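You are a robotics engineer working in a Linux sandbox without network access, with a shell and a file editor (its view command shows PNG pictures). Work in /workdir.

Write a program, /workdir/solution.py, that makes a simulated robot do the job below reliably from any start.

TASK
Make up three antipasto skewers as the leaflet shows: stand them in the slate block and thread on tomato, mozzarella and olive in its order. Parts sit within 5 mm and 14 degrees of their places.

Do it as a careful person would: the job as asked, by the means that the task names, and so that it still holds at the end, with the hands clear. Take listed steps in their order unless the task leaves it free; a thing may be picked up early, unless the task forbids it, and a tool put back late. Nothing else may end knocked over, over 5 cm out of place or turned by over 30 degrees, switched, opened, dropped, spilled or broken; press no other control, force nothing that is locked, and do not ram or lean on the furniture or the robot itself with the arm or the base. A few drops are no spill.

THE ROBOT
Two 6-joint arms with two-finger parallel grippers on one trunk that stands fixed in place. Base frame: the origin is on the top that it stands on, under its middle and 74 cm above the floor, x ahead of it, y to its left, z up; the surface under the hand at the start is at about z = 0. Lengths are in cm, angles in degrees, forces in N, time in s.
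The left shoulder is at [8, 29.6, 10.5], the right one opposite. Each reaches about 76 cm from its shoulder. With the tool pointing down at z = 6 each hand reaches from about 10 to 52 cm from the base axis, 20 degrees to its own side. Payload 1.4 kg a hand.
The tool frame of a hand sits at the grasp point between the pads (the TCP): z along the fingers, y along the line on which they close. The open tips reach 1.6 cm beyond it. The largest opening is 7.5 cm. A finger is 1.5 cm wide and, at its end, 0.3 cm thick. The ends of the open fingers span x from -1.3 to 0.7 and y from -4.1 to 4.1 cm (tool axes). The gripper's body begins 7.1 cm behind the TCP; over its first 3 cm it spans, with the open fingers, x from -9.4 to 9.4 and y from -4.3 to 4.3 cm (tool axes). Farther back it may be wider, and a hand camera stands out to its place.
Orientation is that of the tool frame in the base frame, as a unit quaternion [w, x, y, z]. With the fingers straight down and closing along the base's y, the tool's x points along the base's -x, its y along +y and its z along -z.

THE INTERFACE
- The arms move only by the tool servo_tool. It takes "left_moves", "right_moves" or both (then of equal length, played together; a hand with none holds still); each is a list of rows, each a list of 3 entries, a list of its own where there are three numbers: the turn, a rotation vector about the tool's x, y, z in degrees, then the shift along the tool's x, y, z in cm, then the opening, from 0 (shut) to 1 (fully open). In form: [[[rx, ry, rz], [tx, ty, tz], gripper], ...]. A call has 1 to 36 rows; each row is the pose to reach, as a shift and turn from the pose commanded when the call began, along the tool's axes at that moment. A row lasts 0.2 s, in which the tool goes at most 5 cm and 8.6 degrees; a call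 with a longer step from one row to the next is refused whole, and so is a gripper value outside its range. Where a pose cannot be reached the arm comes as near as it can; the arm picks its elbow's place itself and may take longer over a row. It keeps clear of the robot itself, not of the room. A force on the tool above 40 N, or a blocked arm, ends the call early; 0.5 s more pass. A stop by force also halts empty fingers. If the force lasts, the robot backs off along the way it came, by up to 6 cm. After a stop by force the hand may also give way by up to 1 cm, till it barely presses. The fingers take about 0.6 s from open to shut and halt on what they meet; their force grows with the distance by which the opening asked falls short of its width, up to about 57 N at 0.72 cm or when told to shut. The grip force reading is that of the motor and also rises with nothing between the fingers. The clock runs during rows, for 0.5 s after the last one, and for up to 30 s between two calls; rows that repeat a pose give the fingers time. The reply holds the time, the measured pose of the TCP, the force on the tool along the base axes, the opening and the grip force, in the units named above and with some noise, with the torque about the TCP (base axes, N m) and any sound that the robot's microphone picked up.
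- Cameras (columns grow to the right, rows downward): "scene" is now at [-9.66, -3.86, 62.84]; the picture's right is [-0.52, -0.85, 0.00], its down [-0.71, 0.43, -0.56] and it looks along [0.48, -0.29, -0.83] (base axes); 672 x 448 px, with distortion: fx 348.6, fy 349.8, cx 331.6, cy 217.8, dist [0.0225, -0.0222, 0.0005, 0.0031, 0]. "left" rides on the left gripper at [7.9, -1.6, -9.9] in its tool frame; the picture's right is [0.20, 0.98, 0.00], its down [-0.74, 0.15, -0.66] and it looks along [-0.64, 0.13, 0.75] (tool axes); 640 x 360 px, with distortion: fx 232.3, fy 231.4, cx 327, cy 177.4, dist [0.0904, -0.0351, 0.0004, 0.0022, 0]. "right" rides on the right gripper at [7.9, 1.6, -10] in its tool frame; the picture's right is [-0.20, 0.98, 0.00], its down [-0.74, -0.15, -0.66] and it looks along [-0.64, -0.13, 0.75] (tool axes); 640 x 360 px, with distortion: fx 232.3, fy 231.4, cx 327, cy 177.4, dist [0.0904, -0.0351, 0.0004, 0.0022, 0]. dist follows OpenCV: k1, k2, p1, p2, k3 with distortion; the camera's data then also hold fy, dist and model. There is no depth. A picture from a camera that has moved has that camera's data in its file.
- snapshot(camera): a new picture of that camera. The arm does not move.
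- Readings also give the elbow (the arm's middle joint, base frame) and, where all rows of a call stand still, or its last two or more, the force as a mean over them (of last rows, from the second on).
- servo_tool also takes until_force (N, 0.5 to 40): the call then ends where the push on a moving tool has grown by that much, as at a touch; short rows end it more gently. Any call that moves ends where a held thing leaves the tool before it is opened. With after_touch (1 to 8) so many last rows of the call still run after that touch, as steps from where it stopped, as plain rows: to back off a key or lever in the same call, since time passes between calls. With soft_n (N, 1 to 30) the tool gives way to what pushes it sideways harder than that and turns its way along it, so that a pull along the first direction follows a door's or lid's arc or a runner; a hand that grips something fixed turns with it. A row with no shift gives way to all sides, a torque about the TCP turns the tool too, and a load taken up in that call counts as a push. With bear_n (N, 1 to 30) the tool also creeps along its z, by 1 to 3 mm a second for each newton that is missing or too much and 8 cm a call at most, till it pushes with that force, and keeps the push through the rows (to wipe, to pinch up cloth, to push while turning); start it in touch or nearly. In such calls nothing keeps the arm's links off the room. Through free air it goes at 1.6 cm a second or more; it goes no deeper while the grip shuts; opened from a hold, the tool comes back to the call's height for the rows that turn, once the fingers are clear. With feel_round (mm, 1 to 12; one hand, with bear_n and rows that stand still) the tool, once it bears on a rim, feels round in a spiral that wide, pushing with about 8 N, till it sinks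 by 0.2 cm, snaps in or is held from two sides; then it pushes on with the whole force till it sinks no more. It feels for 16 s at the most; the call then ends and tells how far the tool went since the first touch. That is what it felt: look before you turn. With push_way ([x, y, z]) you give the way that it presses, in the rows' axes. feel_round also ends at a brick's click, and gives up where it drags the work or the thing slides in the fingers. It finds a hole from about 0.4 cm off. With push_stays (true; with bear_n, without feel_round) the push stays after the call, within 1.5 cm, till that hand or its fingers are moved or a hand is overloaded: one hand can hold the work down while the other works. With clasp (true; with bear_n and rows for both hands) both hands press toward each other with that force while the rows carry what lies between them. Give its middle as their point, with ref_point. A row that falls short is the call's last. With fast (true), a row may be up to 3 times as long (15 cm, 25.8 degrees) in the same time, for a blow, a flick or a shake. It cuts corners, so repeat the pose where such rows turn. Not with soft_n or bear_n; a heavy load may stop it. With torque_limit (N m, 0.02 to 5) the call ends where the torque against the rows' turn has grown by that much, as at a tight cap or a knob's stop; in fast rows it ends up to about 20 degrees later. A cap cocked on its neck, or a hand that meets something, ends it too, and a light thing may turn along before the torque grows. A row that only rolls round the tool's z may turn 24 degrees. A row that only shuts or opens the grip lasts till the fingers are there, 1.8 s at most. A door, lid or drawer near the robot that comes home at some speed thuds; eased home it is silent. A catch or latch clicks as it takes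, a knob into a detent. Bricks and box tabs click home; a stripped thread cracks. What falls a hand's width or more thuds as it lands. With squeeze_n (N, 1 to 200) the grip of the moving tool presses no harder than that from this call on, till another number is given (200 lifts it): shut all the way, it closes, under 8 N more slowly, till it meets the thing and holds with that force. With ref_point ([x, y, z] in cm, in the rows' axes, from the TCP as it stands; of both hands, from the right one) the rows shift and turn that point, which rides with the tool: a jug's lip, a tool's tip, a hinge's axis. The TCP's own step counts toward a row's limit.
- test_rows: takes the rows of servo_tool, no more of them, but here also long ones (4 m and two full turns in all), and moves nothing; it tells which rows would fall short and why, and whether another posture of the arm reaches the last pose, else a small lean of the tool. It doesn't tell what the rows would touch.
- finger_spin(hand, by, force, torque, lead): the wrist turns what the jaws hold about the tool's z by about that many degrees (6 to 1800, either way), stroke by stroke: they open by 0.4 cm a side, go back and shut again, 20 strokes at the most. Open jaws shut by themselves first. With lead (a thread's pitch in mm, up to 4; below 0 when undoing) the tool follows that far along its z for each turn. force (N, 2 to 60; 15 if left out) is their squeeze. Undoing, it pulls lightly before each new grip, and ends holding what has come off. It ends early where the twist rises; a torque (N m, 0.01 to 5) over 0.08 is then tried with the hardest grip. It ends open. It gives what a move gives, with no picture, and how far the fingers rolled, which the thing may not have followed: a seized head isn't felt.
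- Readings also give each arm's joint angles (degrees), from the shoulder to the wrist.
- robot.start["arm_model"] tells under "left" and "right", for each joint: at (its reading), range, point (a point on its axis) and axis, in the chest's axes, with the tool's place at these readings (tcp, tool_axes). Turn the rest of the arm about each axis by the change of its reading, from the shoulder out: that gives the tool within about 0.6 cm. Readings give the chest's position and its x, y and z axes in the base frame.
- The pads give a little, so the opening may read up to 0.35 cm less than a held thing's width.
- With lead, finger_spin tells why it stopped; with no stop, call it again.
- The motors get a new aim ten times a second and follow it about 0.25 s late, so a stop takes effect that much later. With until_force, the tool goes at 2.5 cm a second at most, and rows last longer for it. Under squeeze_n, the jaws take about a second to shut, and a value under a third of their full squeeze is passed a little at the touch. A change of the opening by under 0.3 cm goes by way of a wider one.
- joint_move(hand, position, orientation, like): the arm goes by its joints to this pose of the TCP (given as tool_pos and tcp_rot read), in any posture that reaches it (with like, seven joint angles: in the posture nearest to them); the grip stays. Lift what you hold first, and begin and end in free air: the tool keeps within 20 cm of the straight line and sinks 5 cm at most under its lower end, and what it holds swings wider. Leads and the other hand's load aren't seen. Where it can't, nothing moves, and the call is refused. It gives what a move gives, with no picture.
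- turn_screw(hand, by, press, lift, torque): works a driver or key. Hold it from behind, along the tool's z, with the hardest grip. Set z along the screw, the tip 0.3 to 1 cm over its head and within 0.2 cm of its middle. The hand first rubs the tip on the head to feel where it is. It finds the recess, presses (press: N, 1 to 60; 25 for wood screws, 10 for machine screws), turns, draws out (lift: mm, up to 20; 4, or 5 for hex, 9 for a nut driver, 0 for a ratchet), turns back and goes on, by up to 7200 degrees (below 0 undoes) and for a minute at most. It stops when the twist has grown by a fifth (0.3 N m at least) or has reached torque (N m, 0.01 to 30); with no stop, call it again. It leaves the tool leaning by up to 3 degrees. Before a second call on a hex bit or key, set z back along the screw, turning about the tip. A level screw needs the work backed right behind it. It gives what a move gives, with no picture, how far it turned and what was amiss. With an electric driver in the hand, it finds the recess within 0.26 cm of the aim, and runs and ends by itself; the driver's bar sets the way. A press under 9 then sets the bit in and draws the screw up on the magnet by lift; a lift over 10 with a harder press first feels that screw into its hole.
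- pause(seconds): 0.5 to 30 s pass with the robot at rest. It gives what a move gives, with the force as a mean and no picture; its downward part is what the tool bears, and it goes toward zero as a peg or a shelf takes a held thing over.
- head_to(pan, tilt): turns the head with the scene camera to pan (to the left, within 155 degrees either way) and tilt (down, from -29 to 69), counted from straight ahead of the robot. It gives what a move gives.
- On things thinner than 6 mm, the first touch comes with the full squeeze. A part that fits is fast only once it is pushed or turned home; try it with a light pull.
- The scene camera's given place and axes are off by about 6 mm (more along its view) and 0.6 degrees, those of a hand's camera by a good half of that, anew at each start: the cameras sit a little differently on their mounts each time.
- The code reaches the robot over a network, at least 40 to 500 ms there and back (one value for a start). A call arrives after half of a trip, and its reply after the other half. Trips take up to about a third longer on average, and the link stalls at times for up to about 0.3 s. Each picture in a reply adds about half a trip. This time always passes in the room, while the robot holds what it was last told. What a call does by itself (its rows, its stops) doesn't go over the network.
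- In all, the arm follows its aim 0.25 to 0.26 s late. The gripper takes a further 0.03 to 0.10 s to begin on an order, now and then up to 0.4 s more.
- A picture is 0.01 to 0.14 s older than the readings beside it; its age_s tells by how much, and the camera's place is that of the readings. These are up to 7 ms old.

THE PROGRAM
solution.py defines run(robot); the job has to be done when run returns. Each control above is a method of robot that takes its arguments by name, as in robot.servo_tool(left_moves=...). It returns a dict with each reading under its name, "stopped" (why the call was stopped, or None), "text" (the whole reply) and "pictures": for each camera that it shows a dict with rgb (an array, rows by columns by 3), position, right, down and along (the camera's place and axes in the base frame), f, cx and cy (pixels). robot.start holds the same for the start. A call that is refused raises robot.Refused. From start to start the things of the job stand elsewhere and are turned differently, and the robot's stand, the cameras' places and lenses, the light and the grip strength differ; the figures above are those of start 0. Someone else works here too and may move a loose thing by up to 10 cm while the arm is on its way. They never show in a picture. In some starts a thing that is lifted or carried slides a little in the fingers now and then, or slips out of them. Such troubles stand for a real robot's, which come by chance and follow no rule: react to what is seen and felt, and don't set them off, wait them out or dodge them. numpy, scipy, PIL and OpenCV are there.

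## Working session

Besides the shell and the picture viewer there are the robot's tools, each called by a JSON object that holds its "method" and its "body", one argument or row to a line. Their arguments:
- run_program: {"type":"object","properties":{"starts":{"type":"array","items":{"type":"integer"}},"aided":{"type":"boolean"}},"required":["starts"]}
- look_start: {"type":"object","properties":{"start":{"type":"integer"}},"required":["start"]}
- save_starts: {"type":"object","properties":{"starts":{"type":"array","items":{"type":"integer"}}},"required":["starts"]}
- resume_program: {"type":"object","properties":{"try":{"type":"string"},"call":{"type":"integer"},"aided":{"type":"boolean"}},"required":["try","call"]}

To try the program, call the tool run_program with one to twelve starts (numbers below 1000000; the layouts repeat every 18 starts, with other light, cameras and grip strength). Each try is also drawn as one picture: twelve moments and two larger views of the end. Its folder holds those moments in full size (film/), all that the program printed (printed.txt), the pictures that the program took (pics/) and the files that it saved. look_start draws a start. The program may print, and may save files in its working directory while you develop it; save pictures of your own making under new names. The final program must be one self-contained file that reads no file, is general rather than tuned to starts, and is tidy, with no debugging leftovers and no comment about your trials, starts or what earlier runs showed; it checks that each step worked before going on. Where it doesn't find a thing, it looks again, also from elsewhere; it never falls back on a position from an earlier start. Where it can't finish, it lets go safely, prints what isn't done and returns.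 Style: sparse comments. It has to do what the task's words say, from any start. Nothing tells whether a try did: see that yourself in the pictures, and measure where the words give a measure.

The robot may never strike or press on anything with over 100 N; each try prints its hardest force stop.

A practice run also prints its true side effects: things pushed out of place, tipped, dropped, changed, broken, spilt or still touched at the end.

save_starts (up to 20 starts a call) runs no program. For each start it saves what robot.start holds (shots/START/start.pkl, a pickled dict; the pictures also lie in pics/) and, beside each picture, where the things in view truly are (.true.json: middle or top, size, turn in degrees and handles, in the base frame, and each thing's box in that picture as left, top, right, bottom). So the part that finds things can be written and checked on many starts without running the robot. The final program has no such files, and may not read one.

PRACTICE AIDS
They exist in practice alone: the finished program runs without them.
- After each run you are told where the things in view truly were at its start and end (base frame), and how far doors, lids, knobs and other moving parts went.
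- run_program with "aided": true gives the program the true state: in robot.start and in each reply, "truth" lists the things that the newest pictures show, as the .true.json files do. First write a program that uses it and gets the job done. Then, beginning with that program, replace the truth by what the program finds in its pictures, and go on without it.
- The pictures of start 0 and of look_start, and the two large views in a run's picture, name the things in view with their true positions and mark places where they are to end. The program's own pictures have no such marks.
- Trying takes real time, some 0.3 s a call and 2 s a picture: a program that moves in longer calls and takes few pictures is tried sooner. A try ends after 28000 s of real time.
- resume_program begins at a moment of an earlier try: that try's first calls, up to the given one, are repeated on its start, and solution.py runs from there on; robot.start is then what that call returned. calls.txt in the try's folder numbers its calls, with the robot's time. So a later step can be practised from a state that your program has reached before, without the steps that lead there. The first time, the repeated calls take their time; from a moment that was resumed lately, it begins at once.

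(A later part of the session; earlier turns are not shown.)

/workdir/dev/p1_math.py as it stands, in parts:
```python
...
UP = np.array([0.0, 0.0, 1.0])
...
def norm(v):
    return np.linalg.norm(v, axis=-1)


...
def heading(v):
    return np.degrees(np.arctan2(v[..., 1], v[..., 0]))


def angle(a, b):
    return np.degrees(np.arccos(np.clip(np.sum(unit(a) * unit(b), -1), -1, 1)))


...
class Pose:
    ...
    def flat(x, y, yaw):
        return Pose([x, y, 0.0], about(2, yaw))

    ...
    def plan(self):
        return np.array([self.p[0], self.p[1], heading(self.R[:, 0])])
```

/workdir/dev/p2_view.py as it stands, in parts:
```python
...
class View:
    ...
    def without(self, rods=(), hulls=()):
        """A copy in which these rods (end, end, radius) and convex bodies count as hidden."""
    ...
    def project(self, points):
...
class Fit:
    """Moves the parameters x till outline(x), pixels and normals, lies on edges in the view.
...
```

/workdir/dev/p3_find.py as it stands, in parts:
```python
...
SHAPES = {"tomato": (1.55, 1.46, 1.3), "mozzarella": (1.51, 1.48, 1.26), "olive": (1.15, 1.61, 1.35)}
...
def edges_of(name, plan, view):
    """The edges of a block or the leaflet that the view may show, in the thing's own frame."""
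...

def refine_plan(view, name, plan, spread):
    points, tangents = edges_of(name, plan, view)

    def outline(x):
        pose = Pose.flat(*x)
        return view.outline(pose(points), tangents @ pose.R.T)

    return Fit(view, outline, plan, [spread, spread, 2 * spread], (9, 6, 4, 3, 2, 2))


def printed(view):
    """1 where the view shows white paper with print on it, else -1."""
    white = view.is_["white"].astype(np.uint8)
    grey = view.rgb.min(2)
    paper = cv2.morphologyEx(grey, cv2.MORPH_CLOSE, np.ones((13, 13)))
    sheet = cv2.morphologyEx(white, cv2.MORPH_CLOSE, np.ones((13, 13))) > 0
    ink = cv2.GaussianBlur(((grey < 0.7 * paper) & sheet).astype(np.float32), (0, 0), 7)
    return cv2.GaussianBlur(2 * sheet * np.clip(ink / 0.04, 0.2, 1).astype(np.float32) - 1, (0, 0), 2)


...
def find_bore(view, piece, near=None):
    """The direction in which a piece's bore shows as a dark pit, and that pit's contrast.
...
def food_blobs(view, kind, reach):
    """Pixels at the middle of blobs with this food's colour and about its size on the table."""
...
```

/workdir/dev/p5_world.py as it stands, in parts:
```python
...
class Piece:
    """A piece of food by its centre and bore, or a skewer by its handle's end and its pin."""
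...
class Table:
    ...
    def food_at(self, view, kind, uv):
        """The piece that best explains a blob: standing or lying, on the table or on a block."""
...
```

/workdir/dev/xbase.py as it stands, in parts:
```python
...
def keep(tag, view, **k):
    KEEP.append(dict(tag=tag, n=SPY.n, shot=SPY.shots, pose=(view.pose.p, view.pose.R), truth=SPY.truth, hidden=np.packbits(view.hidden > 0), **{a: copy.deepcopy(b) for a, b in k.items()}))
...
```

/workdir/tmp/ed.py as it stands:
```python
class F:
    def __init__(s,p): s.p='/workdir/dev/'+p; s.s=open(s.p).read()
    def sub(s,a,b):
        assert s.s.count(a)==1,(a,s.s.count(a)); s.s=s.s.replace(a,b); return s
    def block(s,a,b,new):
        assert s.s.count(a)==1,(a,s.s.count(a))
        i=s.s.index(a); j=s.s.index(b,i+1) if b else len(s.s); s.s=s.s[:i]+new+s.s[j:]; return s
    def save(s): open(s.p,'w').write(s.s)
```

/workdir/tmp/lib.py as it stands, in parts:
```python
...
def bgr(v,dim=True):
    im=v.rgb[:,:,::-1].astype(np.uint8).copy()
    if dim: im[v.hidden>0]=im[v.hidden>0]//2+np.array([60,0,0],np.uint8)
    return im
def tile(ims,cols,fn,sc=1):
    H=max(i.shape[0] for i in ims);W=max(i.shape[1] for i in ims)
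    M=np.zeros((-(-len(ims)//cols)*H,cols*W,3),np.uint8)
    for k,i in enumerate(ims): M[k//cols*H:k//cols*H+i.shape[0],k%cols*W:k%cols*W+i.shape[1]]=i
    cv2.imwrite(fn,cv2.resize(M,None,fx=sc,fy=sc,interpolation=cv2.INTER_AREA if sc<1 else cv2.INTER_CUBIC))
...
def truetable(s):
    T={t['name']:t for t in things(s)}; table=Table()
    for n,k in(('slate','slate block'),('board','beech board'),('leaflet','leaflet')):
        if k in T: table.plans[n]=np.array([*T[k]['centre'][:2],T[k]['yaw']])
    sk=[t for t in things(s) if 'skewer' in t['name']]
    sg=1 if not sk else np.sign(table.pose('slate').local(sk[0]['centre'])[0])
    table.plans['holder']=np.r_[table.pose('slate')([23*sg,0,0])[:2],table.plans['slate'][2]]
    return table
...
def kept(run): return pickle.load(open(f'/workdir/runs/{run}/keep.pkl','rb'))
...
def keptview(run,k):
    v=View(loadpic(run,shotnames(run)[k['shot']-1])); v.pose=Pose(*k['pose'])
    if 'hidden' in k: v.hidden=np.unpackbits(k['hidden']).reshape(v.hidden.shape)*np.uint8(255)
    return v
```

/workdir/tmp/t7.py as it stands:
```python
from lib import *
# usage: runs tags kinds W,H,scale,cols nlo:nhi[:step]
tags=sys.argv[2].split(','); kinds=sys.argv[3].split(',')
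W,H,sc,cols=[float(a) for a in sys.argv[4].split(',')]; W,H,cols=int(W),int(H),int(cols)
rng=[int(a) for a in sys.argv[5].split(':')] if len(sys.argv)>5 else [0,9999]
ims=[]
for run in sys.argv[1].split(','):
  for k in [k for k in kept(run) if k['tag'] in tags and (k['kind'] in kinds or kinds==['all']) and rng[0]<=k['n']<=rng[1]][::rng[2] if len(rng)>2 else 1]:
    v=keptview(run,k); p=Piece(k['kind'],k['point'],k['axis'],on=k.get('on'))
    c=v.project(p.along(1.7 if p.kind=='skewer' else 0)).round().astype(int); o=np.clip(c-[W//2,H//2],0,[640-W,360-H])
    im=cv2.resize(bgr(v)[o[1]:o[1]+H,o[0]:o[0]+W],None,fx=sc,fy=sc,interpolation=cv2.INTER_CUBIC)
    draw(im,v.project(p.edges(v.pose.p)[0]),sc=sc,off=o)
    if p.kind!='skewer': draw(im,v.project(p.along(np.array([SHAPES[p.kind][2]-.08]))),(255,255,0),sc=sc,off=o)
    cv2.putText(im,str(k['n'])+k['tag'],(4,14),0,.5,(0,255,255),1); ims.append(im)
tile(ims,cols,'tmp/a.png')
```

```bash
cd /workdir && for d in runs/01[5-9]_start*; do echo $d; grep " find " $d/out.txt | tail -4 | cut -c1-150; grep audit $d/out.txt | sed -n '1p;6p;$p' | cut -c1-150; done
```

```text
runs/015_start0
8 find slate [ 35.  -27.5 136. ] 0.84 [ 34.85 -27.1  134.43] 0.88 178
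14 find leaflet [ 59.   -15.5  -49.25] 0.83 [ 58.26 -15.93 -48.42] 0.77 92
14 find holder [ 50.5 -43.5 132. ] 0.76 [ 50.57 -43.39 134.33] 0.79 83
14 find board [20. -9. 44.] 0.9 [20.84 -9.61 44.91] 0.94 102
22       audit slate [0.18 0.07] -0.3 board [ 1.36 -1.13] -0.1 [3, 3, 3]
64       audit slate [0.12 0.  ] -0.2 leaflet [0.64 0.03] 0.2 [3, 3, 3]
410       audit slate [ 0.17 -0.02] -0.3 board [0.05 0.12] 0.2 [0, 0, 1]
runs/015_start2
8 find slate [ 36.  -27.5 136. ] 0.88 [ 35.69 -27.47 134.91] 0.99 201
14 find leaflet [ 66.   -8.  -55.5] 0.84 [ 64.99  -7.98 -56.31] 0.77 92
14 find holder [ 52. -44. 136.] 0.77 [ 51.9  -43.76 134.86] 0.79 83
14 find board [20.5 -9.  44. ] 0.91 [21.05 -8.99 44.92] 0.64 69
22       audit slate [0.38 0.08] -0.2 board [ 0.94 -0.13] -0.1 [3, 3, 3]
118       audit slate [0.27 0.11] -0.3 leaflet [0.96 0.23] -0.0 [3, 3, 3]
385       audit slate [0.28 0.18] -0.3 board [-0.21  0.48] -0.1 [1, 1, 2]
runs/015_start6
8 find slate [36.  27.5 44. ] 0.87 [35.62 27.16 45.13] 0.97 197
14 find leaflet [  61.5    6.5 -129. ] 0.78 [  60.45    6.24 -130.89] 0.97 116
14 find holder [20.  11.5 44. ] 0.79 [19.55 11.08 44.91] 0.92 97
14 find board [53.5 47.  52. ] 0.84 [54.4  47.54 52.94] 0.87 156
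22       audit slate [-0.34  0.1 ] 0.1 [3, 3, 3]
93       audit slate [-0.35  0.13] 0.1 leaflet [1.02 0.27] -0.5 [3, 3, 3]
182       audit slate [-0.38  0.13] 0.1 leaflet [2.36 0.91] -0.3 board [-0.6   0.23] -0.3 [1, 3, 2]
runs/015_start9
8 find slate [ 36.5 -27.5 136. ] 0.9 [ 36.38 -27.45 135.39] 1.0 203
14 find leaflet [ 56.   -5.5 -46. ] 0.84 [ 55.06  -6.02 -44.85] 1.0 120
14 find holder [ 52.5 -43.5 136. ] 0.77 [ 52.79 -43.71 135.17] 0.84 88
14 find board [ 21. -10.  44.] 0.94 [21.04 -9.83 44.66] 0.78 141
22       audit slate [ 1.51 -0.26] 0.2 board [ 1.27 -0.24] 0.7 [3, 3, 3]
65       audit slate [ 1.36 -0.25] 0.1 leaflet [2.11 0.03] 0.8 [3, 3, 3]
269       audit slate [ 1.37 -0.16] 0.2 leaflet [2.95 0.22] 1.2 board [ 1.29 -0.01] 0.2 [0, 0, 1]
runs/016_start0
runs/017_start0
8 find slate [ 35.  -27.5 136. ] 0.84 [ 34.85 -27.1  134.45] 0.87 176
14 find leaflet [ 59.5  -15.5  -49.25] 0.85 [ 58.27 -15.93 -48.43] 0.78 93
14 find holder [ 50.5 -43.5 132. ] 0.77 [ 50.59 -43.41 134.3 ] 0.78 82
14 find board [20. -9. 44.] 0.9 [20.83 -9.61 44.89] 0.94 101
22       audit slate [0.21 0.08] -0.4 board [ 1.39 -1.13] -0.1 [3, 3, 3]
25       audit slate [0.24 0.06] -0.3 leaflet [ 0.78 -0.07] 0.1 [3, 3, 3]
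runs/017_start1
8 find slate [ 27. -25.  92.] 0.89 [ 27.13 -24.61  90.58] 1.0 203
14 find leaflet [ 56.   -22.5  -90.75] 0.77 [ 55.01 -22.32 -88.96] 0.75 90
14 find holder [ 27. -48.  92.] 0.75 [ 26.86 -47.92  90.55] 0.99 82
14 find board [21.5  2.  88. ] 0.87 [21.38  1.46 86.71] 0.83 128
runs/017_start2
8 find slate [ 36.  -27.5 136. ] 0.87 [ 35.69 -27.48 134.86] 0.99 201
14 find leaflet [ 66.   -8.  -55.5] 0.84 [ 64.98  -7.97 -56.31] 0.76 91
14 find holder [ 51.5 -43.5 136. ] 0.77 [ 51.89 -43.74 134.78] 0.81 85
14 find board [20.5 -9.  44. ] 0.91 [21.05 -8.99 44.91] 0.63 68
22       audit slate [0.42 0.1 ] -0.3 board [ 0.97 -0.11] -0.1 [3, 3, 3]
25       audit slate [0.45 0.14] -0.4 leaflet [1.27 0.11] -0.0 [3, 3, 3]
runs/017_start3
8 find slate [ 35.5 -27.5 136. ] 0.85 [ 35.1  -27.31 135.11] 0.86 174
14 find leaflet [ 52.5   -1.5  -39.25] 0.81 [ 51.26  -1.44 -38.78] 0.99 75
14 find holder [ 51. -43. 136.] 0.77 [ 51.18 -43.34 135.08] 0.81 85
14 find board [20.5 -8.5 40. ] 0.81 [21.63 -8.64 41.53] 0.65 73
22       audit slate [0.47 0.07] -0.1 board [ 1.9  -0.57] 0.5 [3, 3, 3]
25       audit slate [0.44 0.08] -0.1 leaflet [0.73 0.04] 0.2 [3, 3, 3]
runs/017_start4
8 find slate [ 27.  -25.5  92. ] 0.89 [ 26.96 -25.49  90.07] 0.95 193
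14 find leaflet [ 62.5 -21.5 -82. ] 0.74 [ 61.23 -21.72 -80.22] 0.62 74
14 find holder [ 27.  -48.5  88. ] 0.72 [ 26.9  -48.6   90.19] 0.94 79
14 find board [23.5 -1.  12. ] 0.92 [23.44 -0.91 11.8 ] 0.9 145
runs/017_start5
8 find slate [37.5 28.  44. ] 0.9 [37.21 27.78 45.19] 0.97 197
14 find leaflet [  58.     -1.5  -133.25] 0.8 [  56.7    -1.5  -134.86] 0.71 85
14 find holder [21.  11.5 44. ] 0.8 [20.85 11.26 45.21] 0.84 88
14 find board [52.  48.5 44. ] 0.82 [51.9  48.82 43.06] 1.0 162
22       audit slate [-0.58  0.58] 0.2 leaflet [0.01 0.11] 1.1 board [-0.29  0.82] 0.1 [3, 3, 3]
25       audit slate [-0.55  0.49] 0.5 leaflet [0.8  0.47] 0.5 [3, 3, 3]
runs/018_start1
8 find slate [ 27. -25.  92.] 0.88 [ 27.14 -24.62  90.6 ] 1.0 203
14 find leaflet [ 56.  -22.5 -91.5] 0.78 [ 55.01 -22.32 -88.95] 0.75 90
14 find holder [ 27. -48.  92.] 0.74 [ 26.85 -47.93  90.55] 1.0 83
14 find board [21.5  2.  88. ] 0.87 [21.38  1.45 86.7 ] 0.82 127
26       audit slate [0.57 0.19] 0.2 leaflet [ 0.53 -0.11] 1.1 board [ 0.   -0.94] 0.7 [3, 3, 3]
83       audit slate [0.46 0.18] 0.1 leaflet [1.1  0.24] 0.7 board [ 0.   -0.94] 0.7 [3, 3, 3]
336       audit slate [0.4  0.22] 0.2 leaflet [1.22 0.78] -0.1 board [ 0.14 -1.66] 0.7 [0, 0, 1]
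runs/019_start0
8 find slate [ 35.  -27.5 136. ] 0.84 [ 34.86 -27.11 134.45] 0.84 171
14 find leaflet [ 59.   -15.5  -49.25] 0.84 [ 58.24 -15.94 -48.39] 0.78 94
14 find holder [ 50.5 -43.5 136. ] 0.76 [ 50.59 -43.38 134.43] 0.76 80
14 find board [20. -9. 44.] 0.9 [20.83 -9.61 44.9 ] 0.94 101
26       audit slate [0.12 0.08] -0.3 board [ 1.3  -1.12] -0.1 [3, 3, 3]
79       audit slate [ 0.07 -0.02] -0.1 leaflet [0.58 0.07] 0.3 [3, 3, 3]
429       audit slate [0.19 0.09] -0.1 leaflet [ 1.43 -0.39] -0.4 board [ 1.97 -1.77] -0.3 [0, 0, 1]
runs/019_start2
8 find slate [ 36.  -27.5 136. ] 0.87 [ 35.69 -27.47 134.9 ] 0.99 201
14 find leaflet [ 66.    -8.   -55.75] 0.85 [ 64.98  -7.98 -56.32] 0.76 91
14 find holder [ 52. -44. 136.] 0.76 [ 51.89 -43.76 134.49] 0.83 87
14 find board [20.5 -9.  44. ] 0.91 [21.04 -8.99 44.89] 0.63 68
26       audit slate [0.38 0.07] -0.3 board [ 0.93 -0.15] -0.1 [3, 3, 3]
87       audit slate [0.24 0.1 ] -0.3 leaflet [0.98 0.17] 0.0 [3, 3, 3]
603       audit slate [0.25 0.16] -0.3 board [0.12 0.2 ] -0.3 [0, 0, 1]
runs/019_start5
8 find slate [37.  27.5 44. ] 0.9 [37.21 27.77 45.2 ] 0.97 197
14 find leaflet [  58.     -1.5  -133.25] 0.8 [  56.62   -1.59 -134.6 ] 0.69 83
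14 find holder [21.  11.5 44. ] 0.8 [20.86 11.26 45.27] 0.87 91
14 find board [52.  48.5 44. ] 0.82 [51.9  48.8  42.98] 1.0 162
26       audit slate [-0.55  0.55] 0.3 leaflet [-0.03 -0.01] 1.4 board [-0.26  0.78] -0.0 [3, 3, 3]
85       audit slate [-0.54  0.55] 0.4 leaflet [0.94 0.55] 0.2 [3, 3, 3]
386       audit slate [-0.49  0.55] 0.5 board [-0.78  0.51] -0.9 [1, 1, 2]
runs/019_start7
8 find slate [ 28. -29. 136.] 0.89 [ 28.15 -29.04 135.23] 1.0 134
14 find leaflet [  1. -52. 139.] 0.56 [  0.59 -51.62 137.71] 0.91 68
14 find holder [ 11.5 -13.  136. ] 0.8 [ 11.31 -12.38 135.21] 1.0 55
14 find board [ 43.5 -48.   44. ] 0.89 [ 43.65 -48.25  44.91] 0.9 145
26       audit slate [0.34 0.33] 0.4 leaflet [ 0.17 -0.45] -0.3 [3, 2, 3]
51       audit slate [0.43 0.37] 0.4 leaflet [ 0.17 -0.45] -0.3 [3, 3, 3]
485       audit slate [0.19 0.53] 0.4 leaflet [-1.18 -0.3 ] 0.1 board [0.12 0.49] 0.7 [0, 0, 1]
```

```bash
cd /workdir && cat > tmp/e2.py <<'EOF'
from ed import F
f=F('p3_find.py')
f.block('def refine_plan(','def printed(','''def refine_plan(view, name, plan, spread):
    """The best fit of a thing's edges from starts round a plan."""
    points, tangents = edges_of(name, plan, view)

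    def outline(x):
        pose = Pose.flat(*x)
        return view.outline(pose(points), tangents @ pose.R.T)

    fits = []
    for start in Pose.flat(*plan)(1.3 * np.array([[0, 0, 0], [1, 0, 0], [-1, 0, 0], [0, 1, 0], [0, -1, 0]])):
        fits.append(Fit(view, outline, plan, [spread] * 3, (9, 6, 4, 3, 2, 2), np.r_[start[:2], plan[2]]))
        if fits[-1].share > 0.93 or fits[-1].seen < 20:
            break
    return max(fits, key=lambda f: f.merit - f.surprise ** 2)


''').save()
EOF
PYTHONPATH=$PYTHONPATH:tmp python3 tmp/e2.py
cat > tmp/x2.py <<'EOF'
from v4 import *
rng=np.random.default_rng(0)
for run in sys.argv[1].split(','):
    s=int(run.split('start')[1]); tt=truetable(s); out=[]
    for k in kept(run):
        if k['tag'] not in('examine','hover'): continue
        v=keptview(run,k); true=tt.plans['board']
        t0=time.time()
        clear=v.without([(np.array(t['centre']),np.array(t['centre']),1.7) for t in k['truth'] if any(a in t['name'] for a in('tomato','ball','pitted'))])
        fit=refine_plan(clear,'board',true+np.r_[rng.normal(0,.7,2),0],.7)
        if fit.count>25 and fit.share>.7: out.append((k['n'],fit.count,round(fit.share,2),fit.x-true,np.sqrt(np.diag(fit.cov)),round(time.time()-t0,2)))
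    print(run); [print('  ',*o) for o in out[:14]]
EOF
PYTHONPATH=$PYTHONPATH:tmp python3 tmp/x2.py 019_start0,018_start1,019_start5
```

```text
019_start0
   108 42 1.0 [0.15 0.19 0.06] [0.01 0.01 0.06] 0.03
   111 45 0.98 [ 0.18  0.28 -0.21] [0.01 0.01 0.05] 0.03
   113 37 0.97 [ 0.14  0.29 -0.21] [0.01 0.01 0.05] 0.03
   133 57 1.0 [ 0.08  0.08 -0.25] [0.01 0.01 0.07] 0.03
   144 92 0.78 [ 0.19  0.13 -0.43] [0.01 0.01 0.09] 0.08
   147 65 0.81 [ 0.34  0.32 -0.85] [0.02 0.02 0.14] 0.09
   149 48 0.8 [ 0.06  0.19 -0.02] [0.02 0.02 0.17] 0.13
   199 37 1.0 [ 0.11  0.32 -0.08] [0.01 0.01 0.06] 0.01
   202 42 1.0 [ 0.18  0.33 -0.14] [0.01 0.01 0.05] 0.01
   204 40 1.0 [ 0.14  0.31 -0.33] [0.01 0.01 0.05] 0.03
   222 85 0.79 [ 0.16  0.25 -0.22] [0.01 0.01 0.06] 0.09
   225 77 0.73 [ 0.13  0.26 -0.27] [0.01 0.01 0.08] 0.07
   227 65 0.71 [ 0.09  0.21 -0.31] [0.01 0.01 0.09] 0.07
   271 69 0.76 [0.24 0.04 0.27] [0.01 0.01 0.11] 0.07
018_start1
   137 49 0.98 [0.05 0.26 0.23] [0.01 0.01 0.09] 0.02
   140 48 1.0 [0.13 0.4  0.11] [0.01 0.01 0.09] 0.03
   142 42 1.0 [0.05 0.34 0.1 ] [0.01 0.01 0.1 ] 0.02
   191 65 0.86 [ 0.19  0.33 -0.04] [0.01 0.01 0.07] 0.07
   194 78 0.8 [ 0.24  0.56 -0.15] [0.01 0.01 0.07] 0.11
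   196 72 0.83 [ 0.15  0.42 -0.32] [0.01 0.01 0.07] 0.12
   213 99 0.83 [0.25 0.21 0.72] [0.01 0.01 0.06] 0.06
   216 71 0.81 [0.31 0.25 0.4 ] [0.01 0.01 0.12] 0.12
   218 54 0.83 [0.24 0.26 0.88] [0.02 0.02 0.14] 0.12
   231 55 0.96 [ 0.06  0.26 -0.03] [0.02 0.01 0.07] 0.02
   234 51 0.98 [0.12 0.17 0.09] [0.01 0.   0.05] 0.03
   236 44 0.96 [0.08 0.12 0.01] [0.01 0.   0.04] 0.04
   253 94 0.82 [0.24 0.23 0.82] [0.01 0.01 0.06] 0.07
   256 93 0.89 [0.28 0.24 0.73] [0.01 0.01 0.07] 0.06
019_start5
   143 29 1.0 [-0.82  0.74  0.37] [0.03 0.02 0.17] 0.02
   166 56 1.0 [-0.33  1.11  0.55] [0.01 0.01 0.1 ] 0.09
   169 49 0.96 [-0.51  1.06  0.38] [0.01 0.01 0.13] 0.1
   171 38 0.97 [-2.31 -0.73  0.33] [0.01 0.01 0.1 ] 0.04
   191 51 0.96 [-0.54  0.78  0.24] [0.48 0.51 0.3 ] 0.02
   194 59 0.97 [-0.54  0.53 -0.64] [0.04 0.05 0.32] 0.02
   196 43 0.93 [-0.17  0.04  0.12] [0.04 0.08 0.4 ] 0.03
   207 105 0.74 [-0.9   0.28  0.21] [0.01 0.01 0.05] 0.15
   224 118 0.86 [-0.55  0.61  0.07] [0.01 0.01 0.06] 0.08
   227 105 0.74 [-0.62  0.79  0.38] [0.01 0.01 0.06] 0.08
   249 46 0.9 [ 0.76 -0.84 -0.14] [0.06 0.08 0.33] 0.06
   254 36 0.8 [ 0.02 -0.09 -0.34] [0.05 0.09 0.44] 0.12
   277 58 0.95 [ 0.01 -0.32 -0.54] [0.47 0.52 0.28] 0.03
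   280 72 0.95 [-0.61  0.41 -1.09] [0.03 0.05 0.33] 0.04
```

```bash
cd /workdir && grep -h " examine " runs/01[5-9]*/out.txt | awk '{print $3,$4}' | sort | uniq -c; cat > tmp/x3.py <<'EOF'
from v4 import *
rows=[]
for d in sorted(glob.glob('runs/01[5-9]_start*')):
    run=os.path.basename(d)
    if not os.path.exists(d+'/keep.pkl'): continue
    for k in kept(run):
        if k['tag']!='examine' or not k['truth']: continue
        T=[t for t in k['truth'] if k['kind'] in t['name'] and norm(np.array(t['centre'])-k['point'])<2.5]
        if not T: continue
        v=keptview(run,k); p=Piece(k['kind'],k['point']); axis,dark=find_bore(v,p)
        tilt=T[0]['tilt']; rows.append((k['kind'],min(tilt,180-tilt),dark,angle(axis,UP),run,k['n'],angle(v.pose.p-p.point,UP),T[0]['yaw'],heading(axis)))
for kind in SHAPES:
    R=[r for r in rows if r[0]==kind and r[1]<20]
    print(kind,'upright dark',np.sort([r[2] for r in R]),'\n tilt',np.sort([r[3] for r in R]).round(), '\n sight',np.sort([r[6] for r in R]).round()[[0,-1]])
    for r in rows:
        if r[0]==kind and r[1]>=20: print('   lying',*[round(x,2) if isinstance(x,float) else x for x in r[1:]])
print(T[0])
EOF
PYTHONPATH=$PYTHONPATH:tmp python3 tmp/x3.py; PYTHONPATH=$PYTHONPATH:tmp python3 tmp/t7.py 019_start2 examine,hover olive 70,70,2.5,8
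```

```text
      2 mozzarella False
     37 mozzarella True
     11 olive False
     60 olive True
     25 tomato True
tomato upright dark [0.86 1.13 1.13 1.16 1.18 1.19 1.2  1.2  1.21 1.25 1.26 1.26 1.26 1.26 1.27 1.28 1.32 1.33 1.39 1.41 1.47 1.49 1.55 1.6  1.62] 
 tilt [1. 1. 1. 1. 1. 1. 1. 1. 1. 1. 1. 1. 2. 2. 2. 2. 2. 2. 3. 3. 3. 3. 3. 5. 5.] 
 sight [30. 55.]
mozzarella upright dark [1.07 1.08 1.11 1.11 1.13 1.15 1.15 1.17 1.21 1.22 1.23 1.25 1.27 1.29 1.29 1.29 1.29 1.33 1.4  1.42 1.42 1.43 1.44 1.44 1.48 1.51 1.52 1.53 1.54 1.54 1.55 1.56 1.58
 1.58 1.59 1.71 1.75] 
 tilt [2. 2. 2. 2. 2. 3. 3. 3. 3. 3. 3. 3. 4. 4. 4. 4. 4. 4. 4. 4. 4. 4. 4. 4. 5. 5. 5. 5. 5. 5. 5. 5. 5. 5. 5. 5. 6.] 
 sight [27. 56.]
olive upright dark [0.96 0.97 1.01 1.03 1.04 1.06 1.06 1.06 1.07 1.07 1.08 1.09 1.1  1.11 1.12 1.13 1.14 1.14 1.18 1.22 1.23 1.27 1.27 1.27 1.28 1.28 1.29 1.29 1.31 1.31 1.31 1.31 1.34
 1.35 1.35 1.35 1.37 1.37 1.37 1.37 1.38 1.38 1.38 1.39 1.39 1.4  1.41 1.41 1.42 1.43 1.43 1.44 1.46 1.46 1.46 1.49 1.5  1.54 1.7 ] 
 tilt [ 0.  0.  0.  1.  1.  1.  1.  1.  1.  1.  1.  1.  1.  2.  2.  2.  2.  2.  2.  2.  2.  3.  3.  3.  3.  3.  4.  4.  4.  4.  4.  4.  4.  5.  5.  5.  5.  5.  5.  5.  5.  5.
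  5.  5.  5.  5.  5.  5.  5.  6.  6.  6.  6.  6.  6.  7. 10. 16. 30.] 
 sight [26. 47.]
   lying 86 0.05 40.84 015_start2 379 32.58 156.0 -4.93
   lying 86 0.42 91.7 015_start2 381 40.46 156.0 -62.03
   lying 86 0.08 26.42 019_start2 374 32.3 156.0 179.32
   lying 86 0.18 86.88 019_start2 377 40.9 156.0 -114.07
   lying 86 0.38 84.53 019_start2 381 46.67 156.0 77.52
   lying 86 0.46 80.19 019_start2 384 51.42 156.0 -98.9
   lying 86 0.19 86.81 019_start2 405 34.28 120.0 -130.7
   lying 86 0.32 119.29 019_start2 408 46.27 120.0 -66.41
   lying 86 0.49 95.25 019_start2 412 46.2 120.0 137.67
   lying 86 0.37 15.49 019_start2 435 32.23 67.0 58.1
   lying 86 0.46 85.63 019_start2 438 46.64 67.0 -29.23
{'name': 'pitted olive', 'centre': [34.1, -48.2, 2.6], 'size': [2.3, 2.3, 2.7], 'yaw': 25.0, 'tilt': 0, 'foot_top_z': [1.2, 3.9]}
```

View /workdir/tmp/a.png

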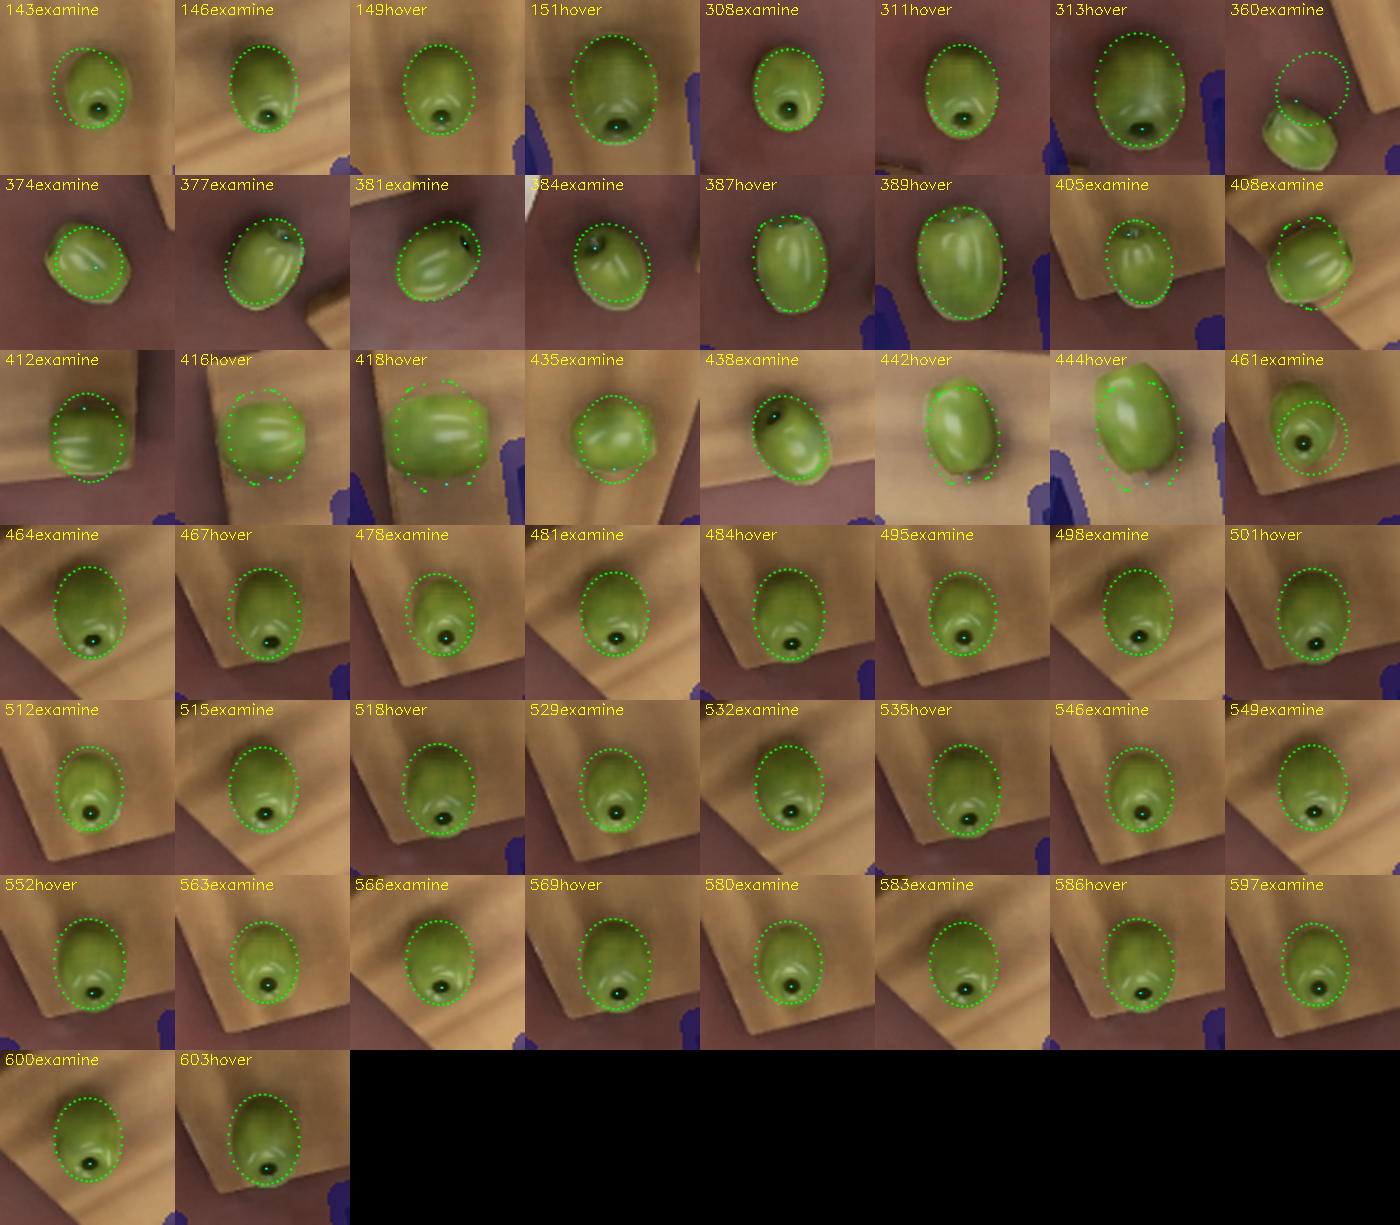

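```bash
cd /workdir && cat > tmp/x4.py <<'EOF'
from v4 import *
run='019_start2'; table=truetable(2); table.plans['board'][:2]+=[.12,.2]
ims=[]
for k in kept(run):
    if k['n'] in (143,461,467,478,484) and k['tag'] in('examine','hover'):
        v=keptview(run,k); print(k['n'],k['point'],[t['centre'] for t in k['truth'] if 'pitted' in t['name']])
        B=food_blobs(v,'olive',45); print('  blobs',B,v.project(k['point']))
        for uv in B: print('  ',table.food_at(v,'olive',uv))
        c=v.project(k['point']).astype(int); cut=lambda a:a[c[1]-40:c[1]+40,c[0]-40:c[0]+40]
        ims+= [cut(bgr(v)),cut(np.dstack([v.is_['olive'],v.may_be['olive'],v.is_['wood']]).astype(np.uint8)*255)]
        log=np.log(cv2.GaussianBlur(v.rgb,(0,0),.8)+8); rg,gb,l=log[...,0]-log[...,1],log[...,1]-log[...,2],log.max(2)
        grey=(np.abs(rg-.03)<.15)&(np.abs(gb-.01)<.13)&(l>4); print('  grey',grey.sum(),np.median(rg[grey]),np.median(gb[grey]),'olive',rg[c[1],c[0]],gb[c[1],c[0]],rg[c[1]-8,c[0]],gb[c[1]-8,c[0]])
tile(ims,10,'tmp/a.png',1.6)
EOF
PYTHONPATH=$PYTHONPATH:tmp python3 tmp/x4.py
```

```text
143 [ 19.65 -11.92   2.55] [[19.1, -11.9, 2.6], [35.9, -10.7, 1.1], [4.7, -12.4, 1.4]]
  blobs [array([330., 101.])] [325.56  99.87]
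   [ 19.47 -11.63   2.59]
  grey 79096 0.012551308 0.016015291 olive -0.10282755 0.9316082 -0.07622242 0.99342847
461 [30.04 -8.24  2.73] [[36.4, -27.2, 6.0], [29.5, -9.0, 2.6], [41.8, -32.4, 11.1]]
  blobs [array([21., 75.]), array([323.,  92.])] [326.64  97.16]
   [ 38.69 -28.3    3.74]
   None
  grey 71311 0.012397289 0.024627686 olive -0.11783838 0.85734963 -0.13323402 0.75387573
467 [29.71 -9.02  2.66] [[36.4, -27.2, 6.0], [29.5, -9.0, 2.6], [41.8, -32.4, 11.1]]
  blobs [array([327., 110.])] [325.07 108.07]
   None
  grey 73959 0.010316849 0.02189064 olive -0.13869238 0.885643 -0.056937218 1.0115025
478 [29.71 -9.02  2.66] [[36.4, -27.2, 6.0], [29.5, -9.0, 2.6], [41.8, -32.4, 11.1]]
  blobs [array([48., 92.]), array([329., 100.])] [327.16  98.39]
   None
   None
  grey 77330 0.013765097 0.025245428 olive -0.1405983 0.87656116 -0.07541561 0.9876034
484 [29.65 -8.84  2.62] [[36.4, -27.2, 6.0], [29.5, -9.0, 2.6], [41.8, -32.4, 11.1]]
  blobs [array([325., 112.])] [325.1  110.29]
   None
  grey 73420 0.009921074 0.02152896 olive -0.13006687 0.98643255 -0.081478596 1.0535531
```

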